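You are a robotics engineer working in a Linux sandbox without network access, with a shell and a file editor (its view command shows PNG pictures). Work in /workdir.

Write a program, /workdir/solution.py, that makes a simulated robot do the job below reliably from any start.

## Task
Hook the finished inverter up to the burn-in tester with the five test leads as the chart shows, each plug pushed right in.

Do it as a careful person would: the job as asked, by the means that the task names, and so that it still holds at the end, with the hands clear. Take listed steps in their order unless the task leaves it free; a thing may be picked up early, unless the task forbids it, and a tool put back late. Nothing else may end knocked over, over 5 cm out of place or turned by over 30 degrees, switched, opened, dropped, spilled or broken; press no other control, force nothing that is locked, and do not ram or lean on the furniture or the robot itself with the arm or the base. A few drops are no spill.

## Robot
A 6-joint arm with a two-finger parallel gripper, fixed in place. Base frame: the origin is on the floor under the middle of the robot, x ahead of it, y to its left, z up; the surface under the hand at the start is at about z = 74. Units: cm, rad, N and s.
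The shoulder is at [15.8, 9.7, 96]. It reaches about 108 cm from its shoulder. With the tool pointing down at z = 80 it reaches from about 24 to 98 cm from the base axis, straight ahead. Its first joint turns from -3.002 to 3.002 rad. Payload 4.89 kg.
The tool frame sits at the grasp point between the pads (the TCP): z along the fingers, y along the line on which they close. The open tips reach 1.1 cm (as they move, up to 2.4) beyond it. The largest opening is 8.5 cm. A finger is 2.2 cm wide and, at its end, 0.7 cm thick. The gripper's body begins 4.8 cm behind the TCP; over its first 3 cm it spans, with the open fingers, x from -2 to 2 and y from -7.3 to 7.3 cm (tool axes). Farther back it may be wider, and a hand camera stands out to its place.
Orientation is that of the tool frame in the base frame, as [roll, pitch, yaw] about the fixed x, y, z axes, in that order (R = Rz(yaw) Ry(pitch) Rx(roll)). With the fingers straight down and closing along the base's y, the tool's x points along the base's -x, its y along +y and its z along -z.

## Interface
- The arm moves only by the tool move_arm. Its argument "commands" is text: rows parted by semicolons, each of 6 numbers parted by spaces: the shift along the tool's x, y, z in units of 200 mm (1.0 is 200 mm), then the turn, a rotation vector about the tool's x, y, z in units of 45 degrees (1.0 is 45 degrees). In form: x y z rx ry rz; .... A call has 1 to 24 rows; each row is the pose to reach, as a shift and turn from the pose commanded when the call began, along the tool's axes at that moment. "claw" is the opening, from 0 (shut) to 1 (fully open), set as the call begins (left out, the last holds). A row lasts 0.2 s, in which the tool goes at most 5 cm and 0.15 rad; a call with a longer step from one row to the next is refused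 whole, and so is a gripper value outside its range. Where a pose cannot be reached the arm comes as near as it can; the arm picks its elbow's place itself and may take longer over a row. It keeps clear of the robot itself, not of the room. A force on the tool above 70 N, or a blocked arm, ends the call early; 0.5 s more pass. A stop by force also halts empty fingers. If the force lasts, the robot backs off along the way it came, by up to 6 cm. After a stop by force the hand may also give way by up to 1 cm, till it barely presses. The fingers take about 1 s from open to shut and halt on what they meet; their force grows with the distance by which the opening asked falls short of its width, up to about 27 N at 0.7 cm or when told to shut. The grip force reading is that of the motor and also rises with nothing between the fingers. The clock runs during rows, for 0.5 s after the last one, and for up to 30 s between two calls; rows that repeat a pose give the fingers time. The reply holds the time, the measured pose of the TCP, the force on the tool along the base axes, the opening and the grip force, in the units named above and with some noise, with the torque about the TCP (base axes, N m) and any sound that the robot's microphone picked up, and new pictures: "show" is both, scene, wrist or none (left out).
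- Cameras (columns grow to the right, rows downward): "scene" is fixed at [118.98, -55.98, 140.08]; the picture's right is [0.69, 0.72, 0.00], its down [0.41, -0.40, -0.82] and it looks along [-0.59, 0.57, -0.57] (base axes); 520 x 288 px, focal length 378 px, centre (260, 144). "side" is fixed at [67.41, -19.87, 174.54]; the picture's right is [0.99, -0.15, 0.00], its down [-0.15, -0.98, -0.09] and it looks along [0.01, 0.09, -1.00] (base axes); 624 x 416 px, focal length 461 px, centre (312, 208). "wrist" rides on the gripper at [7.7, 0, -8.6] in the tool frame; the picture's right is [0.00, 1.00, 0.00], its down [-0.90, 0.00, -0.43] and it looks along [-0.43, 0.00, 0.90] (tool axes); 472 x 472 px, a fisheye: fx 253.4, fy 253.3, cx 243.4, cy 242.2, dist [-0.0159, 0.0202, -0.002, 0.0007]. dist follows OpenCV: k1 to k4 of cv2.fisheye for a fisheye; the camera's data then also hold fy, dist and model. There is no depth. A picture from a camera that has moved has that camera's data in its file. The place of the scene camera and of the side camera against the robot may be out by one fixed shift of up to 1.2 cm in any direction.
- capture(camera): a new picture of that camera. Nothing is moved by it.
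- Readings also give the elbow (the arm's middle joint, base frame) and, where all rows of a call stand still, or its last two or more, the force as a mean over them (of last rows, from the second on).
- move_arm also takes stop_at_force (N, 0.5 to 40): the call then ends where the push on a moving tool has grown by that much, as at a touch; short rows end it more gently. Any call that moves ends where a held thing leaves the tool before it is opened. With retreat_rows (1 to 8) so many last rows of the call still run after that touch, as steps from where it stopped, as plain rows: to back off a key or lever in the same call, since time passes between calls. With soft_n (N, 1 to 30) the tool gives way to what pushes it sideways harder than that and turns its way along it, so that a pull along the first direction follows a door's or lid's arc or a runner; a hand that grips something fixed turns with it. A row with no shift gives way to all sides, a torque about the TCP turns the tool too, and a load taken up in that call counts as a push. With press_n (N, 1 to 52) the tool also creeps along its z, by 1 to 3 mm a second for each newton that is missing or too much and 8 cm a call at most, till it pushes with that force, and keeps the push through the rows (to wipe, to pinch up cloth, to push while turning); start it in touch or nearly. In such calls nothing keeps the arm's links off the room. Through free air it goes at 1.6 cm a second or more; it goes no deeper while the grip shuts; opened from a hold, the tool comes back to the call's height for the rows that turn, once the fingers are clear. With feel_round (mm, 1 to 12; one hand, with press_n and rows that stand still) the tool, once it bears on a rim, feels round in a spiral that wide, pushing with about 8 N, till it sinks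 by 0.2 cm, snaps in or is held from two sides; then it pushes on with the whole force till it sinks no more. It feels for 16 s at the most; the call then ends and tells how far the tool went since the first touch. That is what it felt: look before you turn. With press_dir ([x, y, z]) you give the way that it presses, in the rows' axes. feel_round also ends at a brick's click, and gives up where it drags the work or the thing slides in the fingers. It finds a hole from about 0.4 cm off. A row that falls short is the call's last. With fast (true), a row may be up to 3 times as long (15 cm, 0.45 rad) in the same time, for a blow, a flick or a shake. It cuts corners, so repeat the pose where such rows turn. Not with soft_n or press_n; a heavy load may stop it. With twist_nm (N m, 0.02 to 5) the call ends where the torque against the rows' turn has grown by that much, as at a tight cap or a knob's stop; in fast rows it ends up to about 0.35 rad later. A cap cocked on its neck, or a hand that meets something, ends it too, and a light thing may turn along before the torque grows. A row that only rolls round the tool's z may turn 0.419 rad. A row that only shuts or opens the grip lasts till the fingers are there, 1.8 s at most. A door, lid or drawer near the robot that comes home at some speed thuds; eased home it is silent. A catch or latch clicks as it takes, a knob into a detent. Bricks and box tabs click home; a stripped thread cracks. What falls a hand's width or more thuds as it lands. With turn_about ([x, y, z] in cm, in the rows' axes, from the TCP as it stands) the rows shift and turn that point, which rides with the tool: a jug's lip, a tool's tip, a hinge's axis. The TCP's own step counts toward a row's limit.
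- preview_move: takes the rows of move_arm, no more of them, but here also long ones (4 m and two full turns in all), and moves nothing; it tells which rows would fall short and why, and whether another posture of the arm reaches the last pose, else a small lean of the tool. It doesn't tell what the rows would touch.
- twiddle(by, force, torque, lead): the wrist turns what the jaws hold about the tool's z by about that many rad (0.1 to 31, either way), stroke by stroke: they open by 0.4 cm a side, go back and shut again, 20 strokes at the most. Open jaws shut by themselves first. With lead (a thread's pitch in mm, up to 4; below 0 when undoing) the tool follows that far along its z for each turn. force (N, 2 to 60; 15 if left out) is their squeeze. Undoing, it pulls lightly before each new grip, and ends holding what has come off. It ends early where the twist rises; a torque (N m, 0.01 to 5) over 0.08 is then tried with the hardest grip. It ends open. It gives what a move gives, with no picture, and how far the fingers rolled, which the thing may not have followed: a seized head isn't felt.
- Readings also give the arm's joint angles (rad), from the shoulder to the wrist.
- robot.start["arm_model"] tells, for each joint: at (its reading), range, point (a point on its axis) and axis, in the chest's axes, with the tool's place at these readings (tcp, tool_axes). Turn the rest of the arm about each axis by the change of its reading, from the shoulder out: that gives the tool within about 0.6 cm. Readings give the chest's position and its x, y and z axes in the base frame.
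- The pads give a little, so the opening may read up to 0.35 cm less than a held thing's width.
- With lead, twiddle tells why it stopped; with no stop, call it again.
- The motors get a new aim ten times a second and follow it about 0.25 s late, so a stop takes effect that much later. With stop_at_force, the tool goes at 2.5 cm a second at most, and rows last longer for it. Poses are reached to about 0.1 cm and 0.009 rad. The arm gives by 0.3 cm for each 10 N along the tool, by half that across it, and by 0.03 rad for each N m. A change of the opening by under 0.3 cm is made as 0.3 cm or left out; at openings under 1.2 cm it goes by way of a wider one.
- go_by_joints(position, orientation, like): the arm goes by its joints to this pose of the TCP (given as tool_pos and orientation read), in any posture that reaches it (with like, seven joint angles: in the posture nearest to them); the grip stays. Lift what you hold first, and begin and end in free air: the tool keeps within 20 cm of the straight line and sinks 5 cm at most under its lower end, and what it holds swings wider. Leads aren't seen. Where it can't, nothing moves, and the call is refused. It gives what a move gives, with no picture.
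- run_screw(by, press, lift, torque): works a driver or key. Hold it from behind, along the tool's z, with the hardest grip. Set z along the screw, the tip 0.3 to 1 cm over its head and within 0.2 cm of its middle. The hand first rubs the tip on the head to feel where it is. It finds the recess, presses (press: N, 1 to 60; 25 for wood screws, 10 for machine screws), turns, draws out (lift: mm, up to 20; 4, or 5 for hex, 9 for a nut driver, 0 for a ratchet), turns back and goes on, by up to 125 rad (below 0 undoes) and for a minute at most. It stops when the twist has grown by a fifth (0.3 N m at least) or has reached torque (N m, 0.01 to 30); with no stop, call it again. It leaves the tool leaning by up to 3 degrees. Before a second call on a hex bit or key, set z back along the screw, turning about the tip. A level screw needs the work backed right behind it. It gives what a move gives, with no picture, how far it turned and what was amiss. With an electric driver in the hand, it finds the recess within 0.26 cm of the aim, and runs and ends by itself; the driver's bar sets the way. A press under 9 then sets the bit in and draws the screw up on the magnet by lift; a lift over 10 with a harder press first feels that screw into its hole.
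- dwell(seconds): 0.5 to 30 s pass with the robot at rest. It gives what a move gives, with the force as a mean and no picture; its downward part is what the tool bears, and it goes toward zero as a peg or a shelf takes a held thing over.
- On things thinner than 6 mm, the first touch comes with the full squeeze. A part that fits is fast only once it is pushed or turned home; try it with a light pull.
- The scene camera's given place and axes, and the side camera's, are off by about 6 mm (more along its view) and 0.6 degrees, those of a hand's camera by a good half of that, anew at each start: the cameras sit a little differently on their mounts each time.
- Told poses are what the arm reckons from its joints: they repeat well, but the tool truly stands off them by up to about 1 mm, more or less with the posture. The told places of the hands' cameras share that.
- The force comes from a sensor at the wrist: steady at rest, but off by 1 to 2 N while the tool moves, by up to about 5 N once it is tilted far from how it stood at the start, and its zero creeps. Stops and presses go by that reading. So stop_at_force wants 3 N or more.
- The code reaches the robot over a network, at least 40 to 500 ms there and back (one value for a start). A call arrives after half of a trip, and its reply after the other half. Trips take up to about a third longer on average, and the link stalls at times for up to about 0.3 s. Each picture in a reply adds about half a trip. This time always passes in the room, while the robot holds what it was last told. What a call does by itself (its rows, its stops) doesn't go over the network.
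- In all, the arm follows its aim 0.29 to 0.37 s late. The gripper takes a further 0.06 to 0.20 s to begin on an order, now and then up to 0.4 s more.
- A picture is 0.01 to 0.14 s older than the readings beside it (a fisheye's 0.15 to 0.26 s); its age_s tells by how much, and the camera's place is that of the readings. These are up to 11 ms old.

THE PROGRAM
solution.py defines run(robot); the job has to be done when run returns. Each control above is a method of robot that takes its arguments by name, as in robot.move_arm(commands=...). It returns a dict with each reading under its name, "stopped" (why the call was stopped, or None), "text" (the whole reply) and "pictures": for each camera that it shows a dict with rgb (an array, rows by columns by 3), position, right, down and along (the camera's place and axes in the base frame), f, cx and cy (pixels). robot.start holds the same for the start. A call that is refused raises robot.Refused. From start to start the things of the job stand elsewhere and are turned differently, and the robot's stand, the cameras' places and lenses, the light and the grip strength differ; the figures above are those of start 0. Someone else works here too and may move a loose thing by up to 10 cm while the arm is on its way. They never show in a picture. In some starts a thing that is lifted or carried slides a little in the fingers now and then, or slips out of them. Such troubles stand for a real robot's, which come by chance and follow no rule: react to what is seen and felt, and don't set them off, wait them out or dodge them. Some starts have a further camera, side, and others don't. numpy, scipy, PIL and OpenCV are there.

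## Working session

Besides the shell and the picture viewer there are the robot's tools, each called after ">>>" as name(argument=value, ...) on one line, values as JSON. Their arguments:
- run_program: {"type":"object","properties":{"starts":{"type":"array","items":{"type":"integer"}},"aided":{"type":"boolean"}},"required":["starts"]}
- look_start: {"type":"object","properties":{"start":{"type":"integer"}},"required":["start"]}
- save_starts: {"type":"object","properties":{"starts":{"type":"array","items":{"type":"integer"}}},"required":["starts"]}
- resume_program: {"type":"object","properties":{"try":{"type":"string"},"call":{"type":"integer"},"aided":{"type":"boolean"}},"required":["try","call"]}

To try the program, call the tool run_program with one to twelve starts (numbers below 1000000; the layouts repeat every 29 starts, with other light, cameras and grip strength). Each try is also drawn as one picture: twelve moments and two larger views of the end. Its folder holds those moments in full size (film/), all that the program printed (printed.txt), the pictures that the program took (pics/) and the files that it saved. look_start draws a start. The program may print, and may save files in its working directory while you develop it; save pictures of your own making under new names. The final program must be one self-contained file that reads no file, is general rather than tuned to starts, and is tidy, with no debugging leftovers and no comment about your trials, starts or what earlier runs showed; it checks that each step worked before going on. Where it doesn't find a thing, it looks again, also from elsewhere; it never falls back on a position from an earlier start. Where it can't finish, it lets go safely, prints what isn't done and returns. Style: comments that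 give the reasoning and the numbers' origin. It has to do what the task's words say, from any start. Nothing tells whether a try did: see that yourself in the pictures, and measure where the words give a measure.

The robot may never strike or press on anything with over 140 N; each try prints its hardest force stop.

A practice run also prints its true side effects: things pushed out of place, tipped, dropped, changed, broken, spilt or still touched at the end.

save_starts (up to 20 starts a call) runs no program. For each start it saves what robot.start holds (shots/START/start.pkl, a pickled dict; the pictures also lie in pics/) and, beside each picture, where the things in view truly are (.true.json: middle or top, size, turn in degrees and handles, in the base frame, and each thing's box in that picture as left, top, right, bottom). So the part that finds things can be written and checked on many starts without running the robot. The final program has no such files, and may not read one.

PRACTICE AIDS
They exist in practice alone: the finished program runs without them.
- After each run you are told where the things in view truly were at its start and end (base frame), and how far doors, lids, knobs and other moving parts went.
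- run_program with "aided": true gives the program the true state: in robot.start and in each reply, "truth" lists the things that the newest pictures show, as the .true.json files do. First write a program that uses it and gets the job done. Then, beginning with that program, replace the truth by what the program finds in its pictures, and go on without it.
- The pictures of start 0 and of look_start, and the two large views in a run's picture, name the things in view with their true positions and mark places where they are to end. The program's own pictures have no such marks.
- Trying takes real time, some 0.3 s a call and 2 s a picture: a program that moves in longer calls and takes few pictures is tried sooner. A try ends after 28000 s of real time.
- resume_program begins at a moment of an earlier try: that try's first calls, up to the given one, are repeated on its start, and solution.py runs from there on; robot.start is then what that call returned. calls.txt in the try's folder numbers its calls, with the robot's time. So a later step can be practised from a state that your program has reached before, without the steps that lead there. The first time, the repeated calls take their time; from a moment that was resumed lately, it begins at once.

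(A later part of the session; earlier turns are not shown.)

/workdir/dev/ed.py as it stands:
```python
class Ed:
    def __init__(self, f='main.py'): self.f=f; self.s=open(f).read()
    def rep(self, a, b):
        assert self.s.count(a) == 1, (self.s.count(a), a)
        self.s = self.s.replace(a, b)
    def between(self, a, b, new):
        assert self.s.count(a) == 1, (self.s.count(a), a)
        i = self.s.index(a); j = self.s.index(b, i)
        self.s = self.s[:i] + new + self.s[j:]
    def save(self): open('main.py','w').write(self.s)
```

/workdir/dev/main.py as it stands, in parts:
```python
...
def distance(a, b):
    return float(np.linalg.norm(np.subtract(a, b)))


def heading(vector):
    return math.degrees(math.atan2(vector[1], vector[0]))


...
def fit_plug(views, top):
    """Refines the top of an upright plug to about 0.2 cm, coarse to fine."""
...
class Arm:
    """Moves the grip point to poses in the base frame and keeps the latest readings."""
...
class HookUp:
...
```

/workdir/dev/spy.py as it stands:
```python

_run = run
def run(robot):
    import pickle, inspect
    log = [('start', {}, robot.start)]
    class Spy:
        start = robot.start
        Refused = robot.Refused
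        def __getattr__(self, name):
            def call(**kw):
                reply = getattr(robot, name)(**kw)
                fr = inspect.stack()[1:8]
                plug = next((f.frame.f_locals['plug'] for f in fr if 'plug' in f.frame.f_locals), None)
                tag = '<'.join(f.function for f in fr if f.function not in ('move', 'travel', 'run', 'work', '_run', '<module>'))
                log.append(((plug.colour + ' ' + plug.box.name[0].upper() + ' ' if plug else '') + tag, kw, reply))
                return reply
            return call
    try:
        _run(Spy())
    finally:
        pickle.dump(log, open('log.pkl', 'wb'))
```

View /workdir/runs/036_start321/film.png

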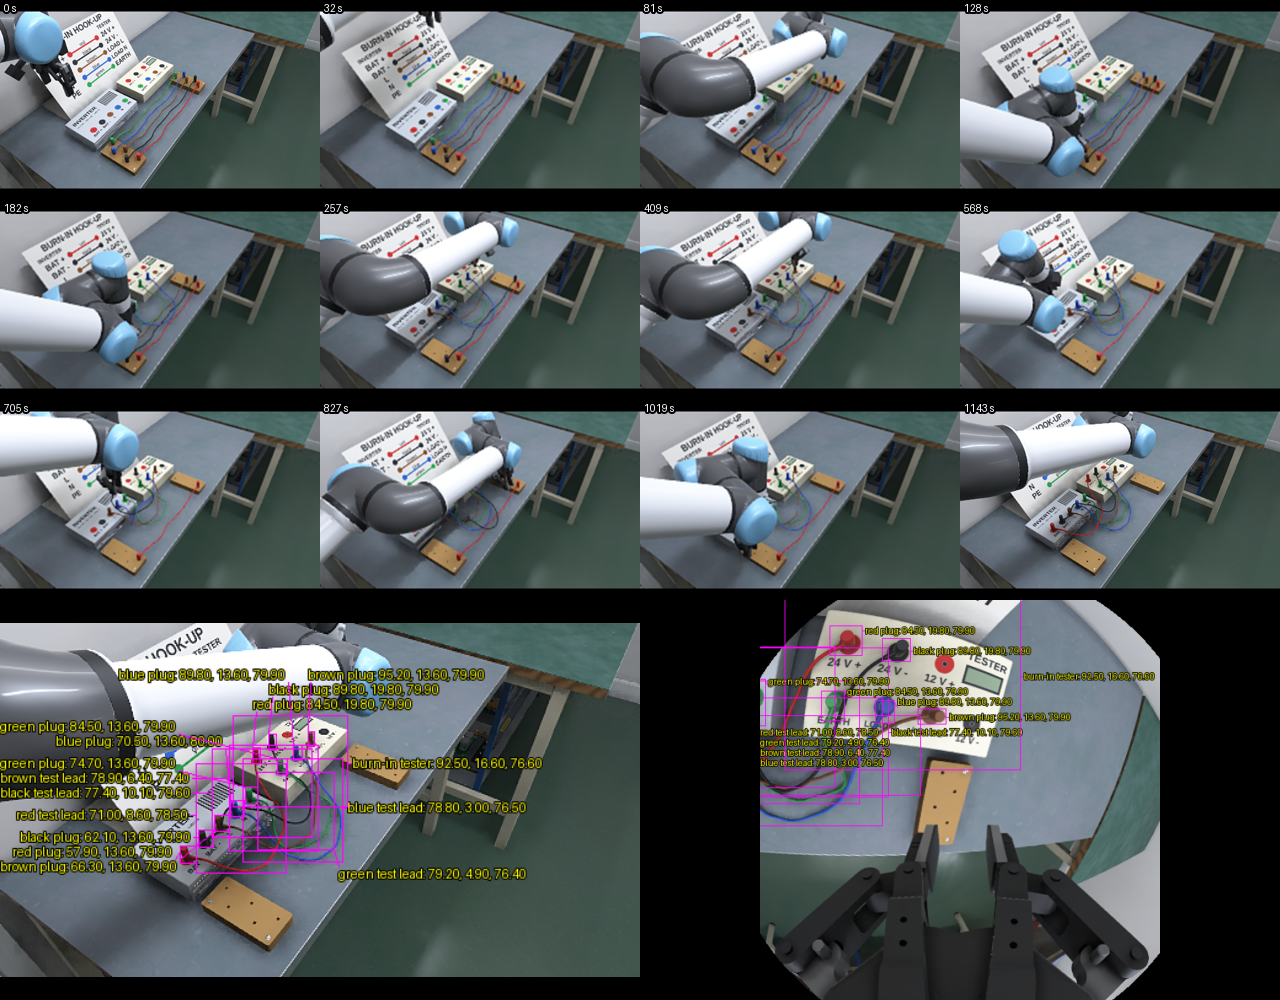

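```bash
cd /workdir/dev; python - <<'E'
from ed import Ed
e=Ed()
e.rep("MOST_TRIES = 9          # for each plug; a stray one usually takes two or three","MOST_TRIES = 9          # for each plug; laying a stray one aside and taking it again count as two")
e.rep("# An upright plug mostly leans on the front of a box, so there the fingers close along the row.","# An upright plug may be leaning on the front of a box, so for it the fingers close along the row.")
e.rep('''                ends += [fit_plug(views, top) for top in spots if all(distance(top, other) > 1.5 for other in taken)][:1]
''','''                free = [top for top in spots if all(distance(top, other) > 1.5 for other in taken)]
                ends += [fit_plug(views, top) for top in free[:1]]
''')
e.rep('''        likely = heading((grip.axes.T @ grip.tip)[::-2]) - heading(lever[::-2])      # had it turned about the grip point
''','''        # The likeliest tilt is the one it has if it turned about the grip point; [::-2] is the tool's z and x.
        likely = heading((grip.axes.T @ grip.tip)[::-2]) - heading(lever[::-2])
''')
e.save()
E
awk 'length>120{print FNR": "length}' main.py; python -c "import main"; cp main.py main_v7.py; cp main.py ../solution.py; md5sum ../solution.py
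```

```text
07f7be1c60fcce0f3a295ea51267b9b6  ../solution.py
```

>>> run_program(starts=[400,401,402,403,404,405,406,407,408,409,410,411])

```text
start 400: the program ran to its end; ended at 364 s after 159 calls; force stops 1, the hardest at 87 N; side effects: none; picture: runs/037_start400/film.png
truly, at the start (base frame, cm): red test lead middle [79.0, -14.7, 75.1]; red plug middle [58.5, -14.8, 76.9], turned 0.0 degrees; red plug middle [99.5, -14.8, 76.9], turned 180.0 degrees; black test lead middle [79.0, -12.0, 75.0]; black plug middle [55.9, -12.1, 76.9], turned 0.0 degrees; black plug middle [102.1, -12.1, 76.9], turned 180.0 degrees; brown test lead middle [79.0, -9.3, 75.1]; brown plug middle [58.5, -9.4, 76.9], turned 0.0 degrees; brown plug middle [99.5, -9.4, 76.9], turned 180.0 degrees; blue test lead middle [79.0, -6.6, 75.0]; blue plug middle [55.9, -6.7, 76.9], turned 0.0 degrees; blue plug middle [102.1, -6.7, 76.9], turned 180.0 degrees; green test lead middle [79.0, -3.9, 75.1]; green plug middle [58.5, -4.0, 76.9], turned 0.0 degrees; green plug middle [99.5, -4.0, 76.9], turned 180.0 degrees; finished inverter middle [65.5, 6.6, 76.6], turned 0.0 degrees
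truly, at the end (base frame, cm): red test lead middle [70.7, -1.1, 77.5]; red plug middle [57.7, 3.6, 79.9], turned -72.0 degrees; red plug middle [84.5, 9.8, 79.9], turned -145.0 degrees; black test lead middle [77.7, -2.3, 77.7]; black plug middle [61.9, 3.6, 80.0], turned -48.0 degrees; black plug middle [89.8, 9.8, 79.9], turned -147.0 degrees; brown test lead middle [80.5, -4.1, 76.9]; brown plug middle [66.1, 3.6, 79.9], turned -69.0 degrees; brown plug middle [95.2, 3.6, 79.9], turned -114.0 degrees; blue test lead middle [76.3, -6.1, 76.7]; blue plug middle [70.3, 3.5, 79.9], turned -74.0 degrees; blue plug middle [89.8, 3.6, 79.9], turned -111.0 degrees; green test lead middle [79.3, -5.1, 76.4]; green plug middle [74.5, 3.5, 79.9], turned -75.0 degrees; green plug middle [84.5, 3.6, 79.9], turned -107.0 degrees; burn-in tester middle [92.5, 6.6, 76.6], turned 0.0 degrees
All five leads are plugged in.

start 401: the program ran to its end; ended at 506 s after 216 calls; force stops 0; side effects: none; picture: runs/037_start401/film.png
truly, at the start (base frame, cm): red test lead middle [74.0, -4.7, 75.1]; red plug middle [53.5, -4.8, 76.9], turned 0.0 degrees; red plug middle [94.5, -4.8, 76.9], turned 180.0 degrees; black test lead middle [74.0, -1.9, 75.0]; black plug middle [50.9, -2.1, 76.9], turned 0.0 degrees; black plug middle [97.1, -2.1, 76.9], turned 180.0 degrees; brown test lead middle [74.0, 0.7, 75.1]; brown plug middle [53.5, 0.6, 76.9], turned 0.0 degrees; brown plug middle [94.5, 0.6, 76.9], turned 180.0 degrees; blue test lead middle [74.0, 3.5, 75.0]; blue plug middle [50.9, 3.3, 76.9], turned 0.0 degrees; blue plug middle [97.1, 3.3, 76.9], turned -180.0 degrees; green test lead middle [74.0, 6.1, 75.1]; green plug middle [53.5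, 6.0, 76.9], turned 0.0 degrees; green plug middle [94.5, 6.0, 76.9], turned 180.0 degrees; finished inverter middle [60.5, 16.6, 76.6], turned 0.0 degrees
truly, at the end (base frame, cm): red test lead middle [65.9, 8.9, 77.5]; red plug middle [52.9, 13.6, 79.9], turned -70.0 degrees; red plug middle [79.5, 19.8, 79.9], turned -145.0 degrees; black test lead middle [72.3, 7.7, 77.6]; black plug middle [57.1, 13.6, 80.0], turned -59.0 degrees; black plug middle [84.8, 19.8, 79.9], turned -147.0 degrees; brown test lead middle [74.2, 6.3, 77.5]; brown plug middle [61.3, 13.6, 79.9], turned -69.0 degrees; brown plug middle [90.2, 13.6, 79.9], turned -158.0 degrees; blue test lead middle [71.8, 3.5, 76.9]; blue plug middle [65.5, 13.6, 79.9], turned -75.0 degrees; blue plug middle [84.8, 13.6, 79.9], turned -107.0 degrees; green test lead middle [74.3, 4.8, 76.4]; green plug middle [69.7, 13.6, 79.9], turned -75.0 degrees; green plug middle [79.5, 13.6, 79.9], turned -105.0 degrees; burn-in tester middle [87.5, 16.6, 76.6], turned 0.0 degrees
The brown lead's plug for the tester: it has slid in the fingers.
All five leads are plugged in.

start 402: the program ran to its end; ended at 349 s after 159 calls; force stops 0; side effects: none; picture: runs/037_start402/film.png
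truly, at the start (base frame, cm): red test lead middle [79.0, -9.7, 75.1]; red plug middle [58.5, -9.8, 76.9], turned 0.0 degrees; red plug middle [99.5, -9.8, 76.9], turned 180.0 degrees; black test lead middle [79.0, -6.9, 75.0]; black plug middle [55.9, -7.1, 76.9], turned 0.0 degrees; black plug middle [102.1, -7.1, 76.9], turned 180.0 degrees; brown test lead middle [79.0, -4.3, 75.1]; brown plug middle [58.5, -4.4, 76.9], turned 0.0 degrees; brown plug middle [99.5, -4.4, 76.9], turned 180.0 degrees; blue test lead middle [79.0, -1.5, 75.0]; blue plug middle [55.9, -1.7, 76.9], turned 0.0 degrees; blue plug middle [102.1, -1.7, 76.9], turned -180.0 degrees; green test lead middle [79.0, 1.1, 75.1]; green plug middle [58.5, 1.0, 76.9], turned 0.0 degrees; green plug middle [99.5, 1.0, 76.9], turned 180.0 degrees; finished inverter middle [65.5, 11.6, 76.6], turned 0.0 degrees
truly, at the end (base frame, cm): red test lead middle [70.8, 3.9, 77.5]; red plug middle [57.9, 8.6, 79.9], turned -71.0 degrees; red plug middle [84.5, 14.8, 79.9], turned -146.0 degrees; black test lead middle [77.6, 2.5, 77.6]; black plug middle [62.1, 8.6, 79.9], turned -56.0 degrees; black plug middle [89.8, 14.8, 79.9], turned -144.0 degrees; brown test lead middle [80.8, 1.0, 76.9]; brown plug middle [66.3, 8.6, 79.9], turned -69.0 degrees; brown plug middle [95.2, 8.6, 79.9], turned -109.0 degrees; blue test lead middle [76.4, -1.0, 76.7]; blue plug middle [70.5, 8.6, 79.9], turned -74.0 degrees; blue plug middle [89.8, 8.6, 80.0], turned -107.0 degrees; green test lead middle [79.3, -0.1, 76.4]; green plug middle [74.7, 8.6, 79.9], turned -74.0 degrees; green plug middle [84.5, 8.6, 79.9], turned -108.0 degrees; burn-in tester middle [92.5, 11.6, 76.6], turned 0.0 degrees
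All five leads are plugged in.

start 403: the program ran to its end; ended at 438 s after 182 calls; force stops 0; side effects: none; picture: runs/037_start403/film.png
truly, at the start (base frame, cm): red test lead middle [74.0, 0.3, 75.1]; red plug middle [53.5, 0.2, 76.9], turned 0.0 degrees; red plug middle [94.5, 0.2, 76.9], turned 180.0 degrees; black test lead middle [74.0, 3.0, 75.0]; black plug middle [50.9, 2.9, 76.9], turned 0.0 degrees; black plug middle [97.1, 2.9, 76.9], turned 180.0 degrees; brown test lead middle [74.0, 5.7, 75.1]; brown plug middle [53.5, 5.6, 76.9], turned 0.0 degrees; brown plug middle [94.5, 5.6, 76.9], turned 180.0 degrees; blue test lead middle [74.0, 8.4, 75.0]; blue plug middle [50.9, 8.3, 76.9], turned 0.0 degrees; blue plug middle [97.1, 8.3, 76.9], turned 180.0 degrees; green test lead middle [74.0, 11.1, 75.1]; green plug middle [53.5, 11.0, 76.9], turned 0.0 degrees; green plug middle [94.5, 11.0, 76.9], turned 180.0 degrees; door lever middle [13.9, 52.2, 102.1], turned to -0.0 degrees (shut 0.0, open 40.0)
truly, at the end (base frame, cm): red test lead middle [65.9, 13.9, 77.4]; red plug middle [52.9, 18.6, 79.9], turned -70.0 degrees; red plug middle [79.5, 24.8, 79.9], turned -144.0 degrees; black test lead middle [71.7, 12.2, 77.6]; black plug middle [57.1, 18.6, 79.9], turned -57.0 degrees; black plug middle [84.8, 24.8, 79.9], turned -140.0 degrees; brown test lead middle [75.8, 11.0, 76.8]; brown plug middle [61.3, 18.6, 79.9], turned -68.0 degrees; brown plug middle [90.2, 18.6, 79.9], turned -108.0 degrees; blue test lead middle [70.9, 9.1, 76.9]; blue plug middle [65.5, 18.6, 79.9], turned -72.0 degrees; blue plug middle [84.8, 18.6, 79.9], turned -145.0 degrees; green test lead middle [74.3, 10.0, 76.3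]; green plug middle [69.7, 18.6, 79.9], turned -73.0 degrees; green plug middle [79.5, 18.6, 80.0], turned -106.0 degrees; burn-in tester middle [87.5, 21.6, 76.6], turned 0.0 degrees
truly, parts that move: door lever turns from 0 (shut) to 40 (open) degrees: -0 at the start, -0 to -0 on the way, -0 at the end
The blue lead's plug for the tester: it has slid in the fingers.
All five leads are plugged in.

start 404: the program ran to its end; ended at 310 s after 155 calls; force stops 0; side effects: none; picture: runs/037_start404/film.png
truly, at the start (base frame, cm): red test lead middle [79.0, -14.7, 75.1]; red plug middle [58.5, -14.8, 76.9], turned 0.0 degrees; red plug middle [99.5, -14.8, 76.9], turned 180.0 degrees; black test lead middle [79.0, -11.9, 75.0]; black plug middle [55.9, -12.1, 76.9], turned 0.0 degrees; black plug middle [102.1, -12.1, 76.9], turned 180.0 degrees; brown test lead middle [79.0, -9.3, 75.1]; brown plug middle [58.5, -9.4, 76.9], turned 0.0 degrees; brown plug middle [99.5, -9.4, 76.9], turned 180.0 degrees; blue test lead middle [79.0, -6.5, 75.0]; blue plug middle [55.9, -6.7, 76.9], turned 0.0 degrees; blue plug middle [102.1, -6.7, 76.9], turned -180.0 degrees; green test lead middle [79.0, -3.9, 75.1]; green plug middle [58.5, -4.0, 76.9], turned 0.0 degrees; green plug middle [99.5, -4.0, 76.9], turned 180.0 degrees; finished inverter middle [65.5, 6.6, 76.6], turned 0.0 degrees
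truly, at the end (base frame, cm): red test lead middle [70.8, -1.1, 77.5]; red plug middle [57.9, 3.6, 79.9], turned -72.0 degrees; red plug middle [84.5, 9.8, 79.9], turned -145.0 degrees; black test lead middle [77.6, -2.5, 77.6]; black plug middle [62.1, 3.6, 79.9], turned -57.0 degrees; black plug middle [89.8, 9.8, 79.9], turned -143.0 degrees; brown test lead middle [80.8, -4.1, 77.0]; brown plug middle [66.3, 3.6, 79.9], turned -69.0 degrees; brown plug middle [95.2, 3.6, 79.9], turned -107.0 degrees; blue test lead middle [76.5, -6.0, 76.7]; blue plug middle [70.5, 3.6, 79.9], turned -73.0 degrees; blue plug middle [89.8, 3.6, 80.0], turned -105.0 degrees; green test lead middle [79.3, -5.2, 76.4]; green plug middle [74.7, 3.6, 79.9], turned -73.0 degrees; green plug middle [84.5, 3.6, 79.9], turned -107.0 degrees; burn-in tester middle [92.5, 6.6, 76.6], turned 0.0 degrees
All five leads are plugged in.

start 405: the program ran to its end; ended at 320 s after 161 calls; force stops 0; side effects: none; picture: runs/037_start405/film.png
truly, at the start (base frame, cm): red test lead middle [74.0, -4.7, 75.1]; red plug middle [53.5, -4.8, 76.9], turned 0.0 degrees; red plug middle [94.5, -4.8, 76.9], turned 180.0 degrees; black test lead middle [74.0, -2.0, 75.0]; black plug middle [50.9, -2.1, 76.9], turned 0.0 degrees; black plug middle [97.1, -2.1, 76.9], turned 180.0 degrees; brown test lead middle [74.0, 0.7, 75.1]; brown plug middle [53.5, 0.6, 76.9], turned 0.0 degrees; brown plug middle [94.5, 0.6, 76.9], turned 180.0 degrees; blue test lead middle [74.0, 3.4, 75.0]; blue plug middle [50.9, 3.3, 76.9], turned 0.0 degrees; blue plug middle [97.1, 3.3, 76.9], turned 180.0 degrees; green test lead middle [74.0, 6.1, 75.1]; green plug middle [53.5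, 6.0, 76.9], turned 0.0 degrees; green plug middle [94.5, 6.0, 76.9], turned 180.0 degrees; finished inverter middle [60.5, 16.6, 76.6], turned 0.0 degrees
truly, at the end (base frame, cm): red test lead middle [65.8, 8.9, 77.4]; red plug middle [52.9, 13.6, 79.9], turned -72.0 degrees; red plug middle [79.5, 19.8, 79.9], turned -145.0 degrees; black test lead middle [72.6, 7.5, 77.6]; black plug middle [57.1, 13.6, 79.9], turned -57.0 degrees; black plug middle [84.8, 19.8, 79.9], turned -143.0 degrees; brown test lead middle [75.6, 5.9, 76.9]; brown plug middle [61.3, 13.6, 79.9], turned -69.0 degrees; brown plug middle [90.2, 13.6, 79.9], turned -114.0 degrees; blue test lead middle [71.4, 4.0, 76.7]; blue plug middle [65.5, 13.6, 79.9], turned -73.0 degrees; blue plug middle [84.8, 13.6, 79.9], turned -108.0 degrees; green test lead middle [74.3, 5.0, 76.4]; green plug middle [69.7, 13.6, 79.9], turned -74.0 degrees; green plug middle [79.5, 13.6, 79.9], turned -107.0 degrees; burn-in tester middle [87.5, 16.6, 76.6], turned 0.0 degrees
All five leads are plugged in.

start 406: the program ran to its end; ended at 501 s after 233 calls; force stops 0; side effects: none; picture: runs/037_start406/film.png
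truly, at the start (base frame, cm): red test lead middle [69.0, -14.7, 75.1]; red plug middle [48.5, -14.8, 76.9], turned 0.0 degrees; red plug middle [89.5, -14.8, 76.9], turned 180.0 degrees; black test lead middle [69.0, -12.0, 75.0]; black plug middle [45.9, -12.1, 76.9], turned 0.0 degrees; black plug middle [92.1, -12.1, 76.9], turned 180.0 degrees; brown test lead middle [69.0, -9.3, 75.1]; brown plug middle [48.5, -9.4, 76.9], turned 0.0 degrees; brown plug middle [89.5, -9.4, 76.9], turned 180.0 degrees; blue test lead middle [69.0, -6.6, 75.0]; blue plug middle [45.9, -6.7, 76.9], turned 0.0 degrees; blue plug middle [92.1, -6.7, 76.9], turned 180.0 degrees; green test lead middle [69.0, -3.9, 75.1]; green plug middle [48.5, -4.0, 76.9], turned 0.0 degrees; green plug middle [89.5, -4.0, 76.9], turned 180.0 degrees; light switch rocker middle [45.0, 33.3, 119.3], turned to 7.0 degrees (shut -7.0, open 7.0)
truly, at the end (base frame, cm): red test lead middle [60.8, -1.2, 77.6]; red plug middle [47.9, 3.6, 79.9], turned -72.0 degrees; red plug middle [74.5, 9.8, 79.9], turned -145.0 degrees; black test lead middle [67.5, -2.4, 77.6]; black plug middle [52.1, 3.6, 79.9], turned -58.0 degrees; black plug middle [79.8, 9.8, 79.9], turned -144.0 degrees; brown test lead middle [69.4, -3.9, 77.2]; brown plug middle [56.3, 3.6, 79.9], turned -69.0 degrees; brown plug middle [85.2, 3.6, 79.9], turned -149.0 degrees; blue test lead middle [67.5, -6.8, 76.8]; blue plug middle [60.5, 3.6, 79.9], turned -73.0 degrees; blue plug middle [79.8, 3.6, 79.9], turned -107.0 degrees; green test lead middle [69.3, -5.2, 76.4]; green plug middle [64.7, 3.6, 79.9], turned -75.0 degrees; green plug middle [74.5, 3.6, 79.9], turned -106.0 degrees; burn-in tester middle [82.5, 6.6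, 76.6], turned 0.0 degrees
truly, parts that move: light switch rocker turns from -7 (shut) to 7 (open) degrees: 7 at the start, 7 to 7 on the way, 7 at the end
The brown lead's plug for the tester: the arm was stopped on its way: stopped in row 3: the held thing left the tool; the commanded pose is now the measured one.
The brown lead's plug for the tester: it is held awkwardly and is first laid on its box.
All five leads are plugged in.

start 407: the program ran to its end; ended at 513 s after 235 calls; force stops 0; side effects: none; picture: runs/037_start407/film.png
truly, at the start (base frame, cm): red test lead middle [69.0, -19.7, 75.1]; red plug middle [48.5, -19.8, 76.9], turned 0.0 degrees; red plug middle [89.5, -19.8, 76.9], turned 180.0 degrees; black test lead middle [69.0, -16.9, 75.0]; black plug middle [45.9, -17.1, 76.9], turned 0.0 degrees; black plug middle [92.1, -17.1, 76.9], turned 180.0 degrees; brown test lead middle [69.0, -14.3, 75.1]; brown plug middle [48.5, -14.4, 76.9], turned 0.0 degrees; brown plug middle [89.5, -14.4, 76.9], turned 180.0 degrees; blue test lead middle [69.0, -11.5, 75.0]; blue plug middle [45.9, -11.7, 76.9], turned 0.0 degrees; blue plug middle [92.1, -11.7, 76.9], turned -180.0 degrees; green test lead middle [69.0, -8.9, 75.1]; green plug middle [48.5, -9.0, 76.9], turned 0.0 degrees; green plug middle [89.5, -9.0, 76.9], turned 180.0 degrees; finished inverter middle [55.5, 1.6, 76.6], turned 0.0 degrees
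truly, at the end (base frame, cm): red test lead middle [60.8, -6.2, 77.7]; red plug middle [47.9, -1.4, 79.9], turned -72.0 degrees; red plug middle [74.5, 4.8, 80.0], turned -145.0 degrees; black test lead middle [64.4, -7.2, 77.6]; black plug middle [52.1, -1.4, 79.9], turned -73.0 degrees; black plug middle [79.8, 4.8, 79.9], turned -146.0 degrees; brown test lead middle [70.9, -9.3, 77.3]; brown plug middle [56.3, -1.4, 79.9], turned -69.0 degrees; brown plug middle [85.2, -1.4, 79.9], turned -105.0 degrees; blue test lead middle [71.9, -10.7, 76.6]; blue plug middle [60.5, -1.4, 79.9], turned -70.0 degrees; blue plug middle [79.8, -1.4, 79.9], turned -152.0 degrees; green test lead middle [69.4, -9.9, 76.4]; green plug middle [64.7, -1.4, 79.9], turned -74.0 degrees; green plug middle [74.5, -1.4, 79.9], turned -103.0 degrees; burn-in tester middle [82.5, 1.6, 76.6], turned 0.0 degrees
The blue lead's plug for the tester: the pin did not find the hole.
All five leads are plugged in.

start 408: the program ran to its end; ended at 392 s after 169 calls; force stops 0; side effects: none; picture: runs/037_start408/film.png
truly, at the start (base frame, cm): red test lead middle [79.0, -4.7, 75.1]; red plug middle [58.5, -4.8, 76.9], turned 0.0 degrees; red plug middle [99.5, -4.8, 76.9], turned 180.0 degrees; black test lead middle [79.0, -1.9, 75.0]; black plug middle [55.9, -2.1, 76.9], turned 0.0 degrees; black plug middle [102.1, -2.1, 76.9], turned 180.0 degrees; brown test lead middle [79.0, 0.7, 75.1]; brown plug middle [58.5, 0.6, 76.9], turned 0.0 degrees; brown plug middle [99.5, 0.6, 76.9], turned 180.0 degrees; blue test lead middle [79.0, 3.5, 75.0]; blue plug middle [55.9, 3.3, 76.9], turned 0.0 degrees; blue plug middle [102.1, 3.3, 76.9], turned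 -180.0 degrees; green test lead middle [79.0, 6.1, 75.1]; green plug middle [58.5, 6.0, 76.9], turned 0.0 degrees; green plug middle [99.5, 6.0, 76.9], turned 180.0 degrees
truly, at the end (base frame, cm): red test lead middle [70.9, 8.9, 77.5]; red plug middle [57.9, 13.6, 79.9], turned -70.0 degrees; red plug middle [84.5, 19.8, 79.9], turned -145.0 degrees; black test lead middle [77.6, 7.6, 77.6]; black plug middle [62.1, 13.6, 79.9], turned -55.0 degrees; black plug middle [89.8, 19.8, 79.9], turned -148.0 degrees; brown test lead middle [80.7, 6.0, 76.9]; brown plug middle [66.3, 13.6, 80.0], turned -69.0 degrees; brown plug middle [95.2, 13.6, 79.9], turned -111.0 degrees; blue test lead middle [76.3, 4.0, 76.7]; blue plug middle [70.5, 13.6, 79.9], turned -73.0 degrees; blue plug middle [89.8, 13.6, 79.9], turned -110.0 degrees; green test lead middle [79.4, 5.1, 76.4]; green plug middle [74.7, 13.6, 79.9], turned -74.0 degrees; green plug middle [84.5, 13.6, 79.9], turned -105.0 degrees; burn-in tester middle [92.5, 16.6, 76.6], turned 0.0 degrees
All five leads are plugged in.

start 409: the program ran to its end; ended at 347 s after 160 calls; force stops 0; side effects: none; picture: runs/037_start409/film.png
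truly, at the start (base frame, cm): red test lead middle [74.0, -14.7, 75.1]; red plug middle [53.5, -14.8, 76.9], turned 0.0 degrees; red plug middle [94.5, -14.8, 76.9], turned 180.0 degrees; black test lead middle [74.0, -12.0, 75.0]; black plug middle [50.9, -12.1, 76.9], turned 0.0 degrees; black plug middle [97.1, -12.1, 76.9], turned 180.0 degrees; brown test lead middle [74.0, -9.3, 75.1]; brown plug middle [53.5, -9.4, 76.9], turned 0.0 degrees; brown plug middle [94.5, -9.4, 76.9], turned 180.0 degrees; blue test lead middle [74.0, -6.6, 75.0]; blue plug middle [50.9, -6.7, 76.9], turned 0.0 degrees; blue plug middle [97.1, -6.7, 76.9], turned 180.0 degrees; green test lead middle [74.0, -3.9, 75.1]; green plug middle [53.5, -4.0, 76.9], turned 0.0 degrees; green plug middle [94.5, -4.0, 76.9], turned 180.0 degrees; door lever middle [13.9, 37.2, 102.1], turned to -0.0 degrees (shut 0.0, open 40.0)
truly, at the end (base frame, cm): red test lead middle [65.8, -1.1, 77.5]; red plug middle [52.9, 3.6, 79.9], turned -73.0 degrees; red plug middle [79.5, 9.8, 79.9], turned -145.0 degrees; black test lead middle [72.6, -2.5, 77.6]; black plug middle [57.1, 3.6, 79.9], turned -56.0 degrees; black plug middle [84.8, 9.8, 79.9], turned -144.0 degrees; brown test lead middle [75.8, -4.1, 77.0]; brown plug middle [61.3, 3.6, 79.9], turned -69.0 degrees; brown plug middle [90.2, 3.6, 79.9], turned -108.0 degrees; blue test lead middle [71.4, -6.0, 76.7]; blue plug middle [65.5, 3.6, 79.9], turned -73.0 degrees; blue plug middle [84.8, 3.6, 79.9], turned -110.0 degrees; green test lead middle [74.3, -5.2, 76.4]; green plug middle [69.7, 3.6, 79.9], turned -74.0 degrees; green plug middle [79.5, 3.6, 79.9], turned -107.0 degrees; burn-in tester middle [87.5, 6.6, 76.6],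 turned 0.0 degrees
truly, parts that move: door lever turns from 0 (shut) to 40 (open) degrees: -0 at the start, -0 to -0 on the way, -0 at the end
All five leads are plugged in.

start 410: the program ran to its end; ended at 459 s after 187 calls; force stops 0; side effects: none; picture: runs/037_start410/film.png
truly, at the start (base frame, cm): red test lead middle [74.0, -19.7, 75.1]; red plug middle [53.5, -19.8, 76.9], turned 0.0 degrees; red plug middle [94.5, -19.8, 76.9], turned 180.0 degrees; black test lead middle [74.0, -16.9, 75.0]; black plug middle [50.9, -17.1, 76.9], turned 0.0 degrees; black plug middle [97.1, -17.1, 76.9], turned 180.0 degrees; brown test lead middle [74.0, -14.3, 75.1]; brown plug middle [53.5, -14.4, 76.9], turned 0.0 degrees; brown plug middle [94.5, -14.4, 76.9], turned 180.0 degrees; blue test lead middle [74.0, -11.5, 75.0]; blue plug middle [50.9, -11.7, 76.9], turned 0.0 degrees; blue plug middle [97.1, -11.7, 76.9], turned -180.0 degrees; green test lead middle [74.0, -8.9, 75.1]; green plug middle [53.5, -9.0, 76.9], turned 0.0 degrees; green plug middle [94.5, -9.0, 76.9], turned 180.0 degrees; finished inverter middle [60.5, 1.6, 76.6], turned 0.0 degrees
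truly, at the end (base frame, cm): red test lead middle [65.8, -6.1, 77.5]; red plug middle [52.9, -1.4, 79.9], turned -73.0 degrees; red plug middle [79.5, 4.8, 79.9], turned -145.0 degrees; black test lead middle [72.3, -7.5, 77.6]; black plug middle [57.1, -1.4, 79.9], turned -61.0 degrees; black plug middle [84.8, 4.8, 79.9], turned -139.0 degrees; brown test lead middle [74.3, -8.6, 77.5]; brown plug middle [61.3, -1.4, 80.0], turned -68.0 degrees; brown plug middle [90.2, -1.4, 79.9], turned -165.0 degrees; blue test lead middle [71.9, -11.5, 76.9]; blue plug middle [65.5, -1.4, 79.9], turned -75.0 degrees; blue plug middle [84.8, -1.4, 79.9], turned -107.0 degrees; green test lead middle [74.3, -10.2, 76.4]; green plug middle [69.7, -1.4, 79.9], turned -75.0 degrees; green plug middle [79.5, -1.4, 79.9], turned -106.0 degrees; burn-in tester middle [87.5, 1.6, 76.6], turned 0.0 degrees
The brown lead's plug for the tester: the pin did not find the hole.
All five leads are plugged in.

start 411: the program ran to its end; ended at 1295 s after 579 calls; force stops 0; side effects: none; picture: runs/037_start411/film.png
truly, at the start (base frame, cm): red test lead middle [74.0, -9.7, 75.1]; red plug middle [53.5, -9.8, 76.9], turned 0.0 degrees; red plug middle [94.5, -9.8, 76.9], turned 180.0 degrees; black test lead middle [74.0, -6.9, 75.0]; black plug middle [50.9, -7.1, 76.9], turned 0.0 degrees; black plug middle [97.1, -7.1, 76.9], turned 180.0 degrees; brown test lead middle [74.0, -4.3, 75.1]; brown plug middle [53.5, -4.4, 76.9], turned 0.0 degrees; brown plug middle [94.5, -4.4, 76.9], turned 180.0 degrees; blue test lead middle [74.0, -1.5, 75.0]; blue plug middle [50.9, -1.7, 76.9], turned 0.0 degrees; blue plug middle [97.1, -1.7, 76.9],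 turned -180.0 degrees; green test lead middle [74.0, 1.1, 75.1]; green plug middle [53.5, 1.0, 76.9], turned 0.0 degrees; green plug middle [94.5, 1.0, 76.9], turned 180.0 degrees; door lever middle [13.9, 42.2, 102.1], turned to -0.0 degrees (shut 0.0, open 40.0)
truly, at the end (base frame, cm): red test lead middle [65.9, 3.7, 77.6]; red plug middle [52.9, 8.6, 79.9], turned -73.0 degrees; red plug middle [79.5, 14.8, 79.9], turned -143.0 degrees; black test lead middle [77.0, 6.2, 79.0]; black plug middle [57.1, 8.6, 79.9], turned -16.0 degrees; black plug middle [91.7, -4.3, 74.6], turned -164.0 degrees; brown test lead middle [75.7, 1.0, 76.8]; brown plug middle [61.3, 8.6, 79.9], turned -67.0 degrees; brown plug middle [90.2, 8.6, 79.9], turned -115.0 degrees; blue test lead middle [77.2, 8.6, 79.0]; blue plug middle [65.5, 8.6, 79.9], turned -76.0 degrees; blue plug middle [84.8, 8.6, 80.0], turned -45.0 degrees; green test lead middle [74.3, -0.1, 76.3]; green plug middle [69.7, 8.6, 79.9], turned -81.0 degrees; green plug middle [79.5, 8.6, 79.9], turned -100.0 degrees; burn-in tester middle [87.5, 11.6, 76.6], turned 0.0 degrees
truly, parts that move: door lever turns from 0 (shut) to 40 (open) degrees: -0 at the start, -0 to -0 on the way, -0 at the end; light switch rocker turns from -7 (shut) to 7 (open) degrees: 7 at the start, 7 to 7 on the way, 7 at the end
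The black lead's plug for the tester: it does not sit in its socket.
The black lead's plug for the tester: it is held awkwardly and is first laid on its box.
The black lead's plug for the tester: it is held awkwardly and is first laid on its box.
The black lead's plug for the tester: it is held awkwardly and is first laid on its box.
The black lead's plug for the tester: the pin did not find the hole.
The black lead's plug for the tester: the pin did not find the hole.
The black lead's plug for the tester: the arm was stopped on its way: stopped in row 2: the held thing left the tool; the commanded pose is now the measured one.
The black lead's plug for the tester: it gave way in the fingers.
The black lead's plug for the tester: the pin did not find the hole.
The blue lead's plug for the tester: the arm was stopped on its way: stopped in row 2: the held thing left the tool; the commanded pose is now the measured one.
The blue lead's plug for the tester: it is held awkwardly and is first laid on its box.
The blue lead's plug for the tester: the fingers could not get hold of it.
The blue lead's plug for the tester: the fingers could not get hold of it.
Not done: black lead's plug for the tester.
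```

```bash
cd /workdir; md5sum solution.py dev/main.py; ls runs/037_start411 runs/037_start411/film; ls runs/037_start411/pics | wc -l; ls runs/037_start411/pics | head -5
```

```text
07f7be1c60fcce0f3a295ea51267b9b6  solution.py
07f7be1c60fcce0f3a295ea51267b9b6  dev/main.py
runs/037_start411:
calls.txt
film
film.png
pics
printed.txt
solution.py

runs/037_start411/film:
00_0s.png
01_43s.png
02_79s.png
03_137s.png
04_194s.png
05_316s.png
06_437s.png
07_645s.png
08_761s.png
09_943s.png
10_1104s.png
11_1295s.png
460
000_scene.json
000_scene.png
000_side.json
000_side.png
000_wrist.json
```

View /workdir/runs/037_start411/film.png

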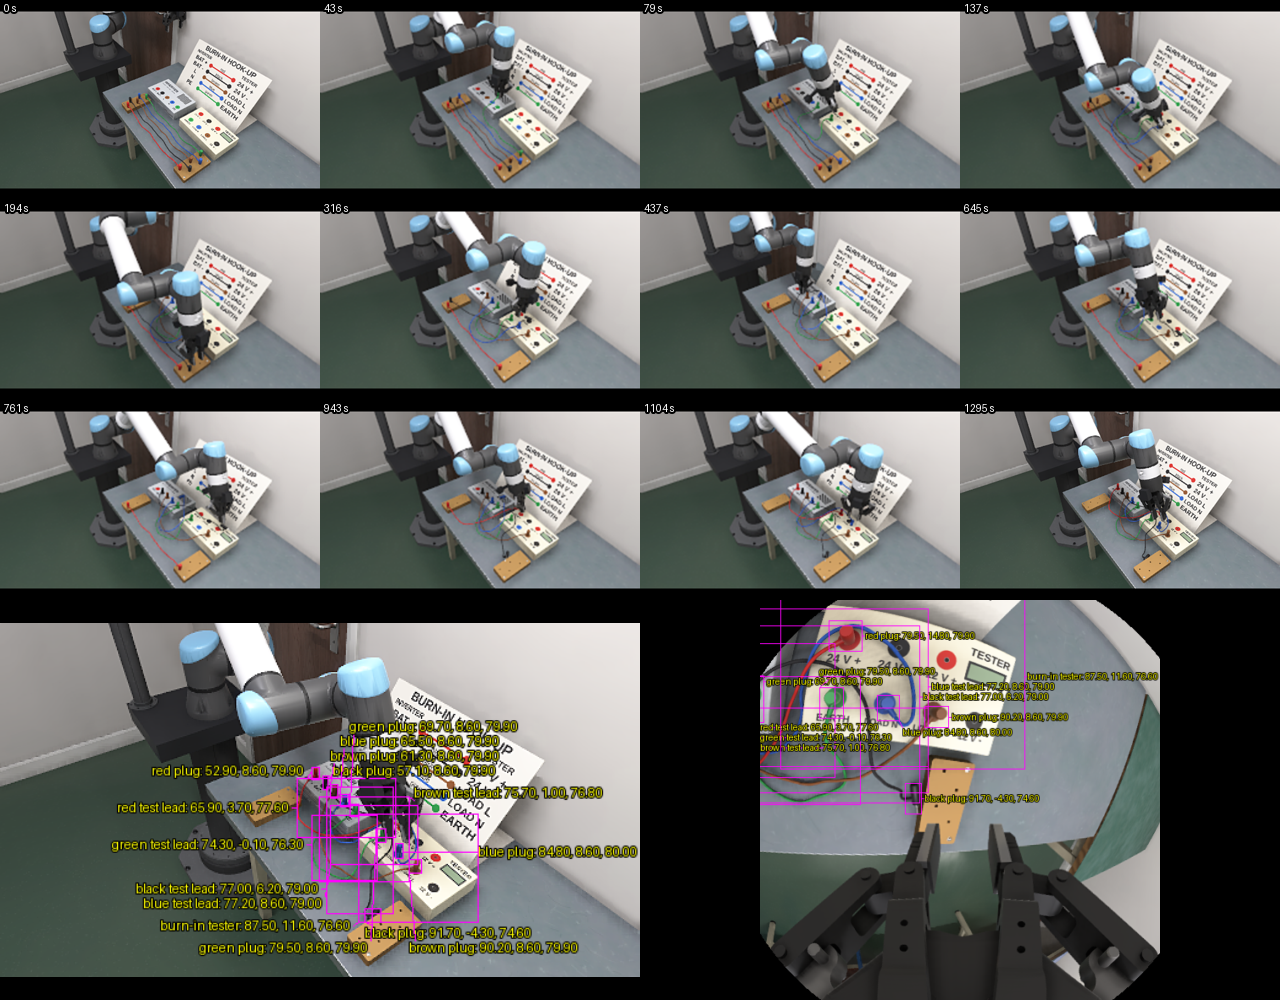

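```bash
cd /workdir/dev; cat > watch.py <<'E'

_plain = run
def run(robot):
    search, note = HookUp.search, Arm.note
    seen = []
    def noting(self, reply):
        T = reply.get('truth') or []
        seen.extend(T['things'] if isinstance(T, dict) else T); note(self, reply)
    def searching(self, plug):
        seen.clear(); p = search(self, plug)
        print(' found', (p.middle - self.centre + [71, 5.2, 79.2]).round(1), 'tilt %d pin %d sc %.2f' % (np.degrees(np.arccos(-p.axis[2])), heading(p.axis), p.score), end=' ')
        c = p.top + 2.5 * p.axis
        t = min((t for t in seen if t['name'] == plug.colour + ' plug'), key=lambda t: distance(t['centre'], c), default=None)
        print('err %s z %.1f tilt %s' % ((c - t['centre']).round(2), t['centre'][2], t.get('tilt')) if t else '')
        return p
    HookUp.search, Arm.note = searching, noting
    try: _plain(robot)
    finally: HookUp.search, Arm.note = search, note
E
cat main.py watch.py spy.py > ../solution.py
```

```text
(no output)
```

>>> run_program(starts=[411,321,319,400], aided=true)

```text
start 411: the program ran to its end; ended at 370 s after 185 calls; force stops 0; side effects: none; picture: runs/038_start411/film.png
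truly, at the start (base frame, cm): red test lead middle [74.0, -9.7, 75.1]; red plug middle [53.5, -9.8, 76.9], turned 0.0 degrees; red plug middle [94.5, -9.8, 76.9], turned 180.0 degrees; black test lead middle [74.0, -6.9, 75.0]; black plug middle [50.9, -7.1, 76.9], turned 0.0 degrees; black plug middle [97.1, -7.1, 76.9], turned 180.0 degrees; brown test lead middle [74.0, -4.3, 75.1]; brown plug middle [53.5, -4.4, 76.9], turned 0.0 degrees; brown plug middle [94.5, -4.4, 76.9], turned 180.0 degrees; blue test lead middle [74.0, -1.5, 75.0]; blue plug middle [50.9, -1.7, 76.9], turned 0.0 degrees; blue plug middle [97.1, -1.7, 76.9], turned -180.0 degrees; green test lead middle [74.0, 1.1, 75.1]; green plug middle [53.5, 1.0, 76.9], turned 0.0 degrees; green plug middle [94.5, 1.0, 76.9], turned 180.0 degrees; door lever middle [13.9, 42.2, 102.1], turned to -0.0 degrees (shut 0.0, open 40.0)
truly, at the end (base frame, cm): red test lead middle [65.8, 3.9, 77.6]; red plug middle [52.9, 8.6, 79.9], turned -72.0 degrees; red plug middle [79.5, 14.8, 79.9], turned -145.0 degrees; black test lead middle [68.8, 2.8, 77.9]; black plug middle [57.1, 8.6, 79.9], turned -83.0 degrees; black plug middle [84.8, 14.8, 79.9], turned -145.0 degrees; brown test lead middle [75.7, 0.8, 77.2]; brown plug middle [61.3, 8.6, 79.9], turned -71.0 degrees; brown plug middle [90.2, 8.6, 79.9], turned -108.0 degrees; blue test lead middle [73.3, -1.5, 76.3]; blue plug middle [65.5, 8.6, 80.0], turned -72.0 degrees; blue plug middle [84.8, 8.6, 79.9], turned -110.0 degrees; green test lead middle [73.6, -0.4, 76.5]; green plug middle [69.7, 8.6, 79.9], turned -74.0 degrees; green plug middle [79.5, 8.6, 79.9], turned -109.0 degrees; burn-in tester middle [87.5, 11.6, 76.6], turned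 0.0 degrees
truly, parts that move: door lever turns from 0 (shut) to 40 (open) degrees: -0 at the start, -0 to -0 on the way, -0 at the end; light switch rocker turns from -7 (shut) to 7 (open) degrees: 7 at the start, 7 to 7 on the way, 7 at the end
All five leads are plugged in.

start 321: the program ran to its end; ended at 384 s after 158 calls; force stops 0; side effects: none; picture: runs/038_start321/film.png
truly, at the start (base frame, cm): red test lead middle [79.0, -4.7, 75.1]; red plug middle [58.5, -4.8, 76.9], turned 0.0 degrees; red plug middle [99.5, -4.8, 76.9], turned 180.0 degrees; black test lead middle [79.0, -2.0, 75.0]; black plug middle [55.9, -2.1, 76.9], turned 0.0 degrees; black plug middle [102.1, -2.1, 76.9], turned 180.0 degrees; brown test lead middle [79.0, 0.7, 75.1]; brown plug middle [58.5, 0.6, 76.9], turned 0.0 degrees; brown plug middle [99.5, 0.6, 76.9], turned 180.0 degrees; blue test lead middle [79.0, 3.4, 75.0]; blue plug middle [55.9, 3.3, 76.9], turned 0.0 degrees; blue plug middle [102.1, 3.3, 76.9], turned 180.0 degrees; green test lead middle [79.0, 6.1, 75.1]; green plug middle [58.5, 6.0, 76.9], turned 0.0 degrees; green plug middle [99.5, 6.0, 76.9], turned 180.0 degrees; finished inverter middle [65.5, 16.6, 76.6], turned 0.0 degrees
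truly, at the end (base frame, cm): red test lead middle [70.9, 8.9, 77.5]; red plug middle [57.9, 13.6, 79.9], turned -71.0 degrees; red plug middle [84.5, 19.8, 80.0], turned -146.0 degrees; black test lead middle [77.5, 7.5, 77.6]; black plug middle [62.1, 13.6, 79.9], turned -57.0 degrees; black plug middle [89.8, 19.8, 79.9], turned -145.0 degrees; brown test lead middle [80.8, 5.9, 76.9]; brown plug middle [66.3, 13.6, 79.9], turned -69.0 degrees; brown plug middle [95.2, 13.6, 79.9], turned -109.0 degrees; blue test lead middle [76.4, 4.0, 76.7]; blue plug middle [70.5, 13.6, 79.9], turned -73.0 degrees; blue plug middle [89.8, 13.6, 79.9], turned -107.0 degrees; green test lead middle [79.3, 5.0, 76.4]; green plug middle [74.7, 13.6, 79.9], turned -74.0 degrees; green plug middle [84.5, 13.6, 79.9], turned -108.0 degrees; burn-in tester middle [92.5, 16.6, 76.6], turned 0.0 degrees
All five leads are plugged in.

start 319: the program ran to its end; ended at 452 s after 202 calls; force stops 0; side effects: none; picture: runs/038_start319/film.png
truly, at the start (base frame, cm): red test lead middle [69.0, -14.7, 75.1]; red plug middle [48.5, -14.8, 76.9], turned 0.0 degrees; red plug middle [89.5, -14.8, 76.9], turned 180.0 degrees; black test lead middle [69.0, -11.9, 75.0]; black plug middle [45.9, -12.1, 76.9], turned 0.0 degrees; black plug middle [92.1, -12.1, 76.9], turned 180.0 degrees; brown test lead middle [69.0, -9.3, 75.1]; brown plug middle [48.5, -9.4, 76.9], turned 0.0 degrees; brown plug middle [89.5, -9.4, 76.9], turned 180.0 degrees; blue test lead middle [69.0, -6.5, 75.0]; blue plug middle [45.9, -6.7, 76.9], turned 0.0 degrees; blue plug middle [92.1, -6.7, 76.9], turned -180.0 degrees; green test lead middle [69.0, -3.9, 75.1]; green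 plug middle [48.5, -4.0, 76.9], turned 0.0 degrees; green plug middle [89.5, -4.0, 76.9], turned 180.0 degrees
truly, at the end (base frame, cm): red test lead middle [60.8, -1.1, 77.6]; red plug middle [47.9, 3.6, 79.9], turned -71.0 degrees; red plug middle [74.5, 9.8, 80.0], turned -144.0 degrees; black test lead middle [66.9, -2.5, 77.7]; black plug middle [52.1, 3.6, 79.9], turned -60.0 degrees; black plug middle [79.8, 9.8, 80.0], turned -145.0 degrees; brown test lead middle [70.6, -4.0, 76.9]; brown plug middle [56.3, 3.6, 79.9], turned -69.0 degrees; brown plug middle [85.2, 3.6, 79.9], turned -113.0 degrees; blue test lead middle [68.0, -6.3, 77.1]; blue plug middle [60.5, 3.6, 79.9], turned -72.0 degrees; blue plug middle [79.8, 3.6, 79.9], turned -161.0 degrees; green test lead middle [69.3, -5.0, 76.4]; green plug middle [64.7, 3.6, 79.9], turned -75.0 degrees; green plug middle [74.5, 3.6, 79.9], turned -105.0 degrees; burn-in tester middle [82.5, 6.6, 76.6], turned 0.0 degrees
The blue lead's plug for the tester: the pin did not find the hole.
 found [77.6  7.6 80. ] tilt 90 pin 43 sc 0.62 err [ 0.   -0.06  0.23] z 79.8 tilt 90
All five leads are plugged in.

start 400: the program ran to its end; ended at 362 s after 158 calls; force stops 0; side effects: none; picture: runs/038_start400/film.png
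truly, at the start (base frame, cm): red test lead middle [79.0, -14.7, 75.1]; red plug middle [58.5, -14.8, 76.9], turned 0.0 degrees; red plug middle [99.5, -14.8, 76.9], turned 180.0 degrees; black test lead middle [79.0, -12.0, 75.0]; black plug middle [55.9, -12.1, 76.9], turned 0.0 degrees; black plug middle [102.1, -12.1, 76.9], turned 180.0 degrees; brown test lead middle [79.0, -9.3, 75.1]; brown plug middle [58.5, -9.4, 76.9], turned 0.0 degrees; brown plug middle [99.5, -9.4, 76.9], turned 180.0 degrees; blue test lead middle [79.0, -6.6, 75.0]; blue plug middle [55.9, -6.7, 76.9], turned 0.0 degrees; blue plug middle [102.1, -6.7, 76.9], turned 180.0 degrees; green test lead middle [79.0, -3.9, 75.1]; green plug middle [58.5, -4.0, 76.9], turned 0.0 degrees; green plug middle [99.5, -4.0, 76.9], turned 180.0 degrees; finished inverter middle [65.5, 6.6, 76.6], turned 0.0 degrees
truly, at the end (base frame, cm): red test lead middle [70.8, -1.1, 77.5]; red plug middle [57.9, 3.6, 79.9], turned -72.0 degrees; red plug middle [84.5, 9.8, 79.9], turned -145.0 degrees; black test lead middle [77.5, -2.4, 77.6]; black plug middle [62.1, 3.6, 79.9], turned -55.0 degrees; black plug middle [89.8, 9.8, 79.9], turned -147.0 degrees; brown test lead middle [80.6, -4.1, 76.9]; brown plug middle [66.3, 3.6, 79.9], turned -69.0 degrees; brown plug middle [95.2, 3.6, 79.9], turned -114.0 degrees; blue test lead middle [76.4, -6.0, 76.7]; blue plug middle [70.5, 3.6, 79.9], turned -75.0 degrees; blue plug middle [89.8, 3.6, 80.0], turned -108.0 degrees; green test lead middle [79.3, -5.1, 76.4]; green plug middle [74.7, 3.6, 79.9], turned -74.0 degrees; green plug middle [84.5, 3.6, 79.9], turned -108.0 degrees; burn-in tester middle [92.5, 6.6, 76.6], turned 0.0 degrees
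All five leads are plugged in.
```

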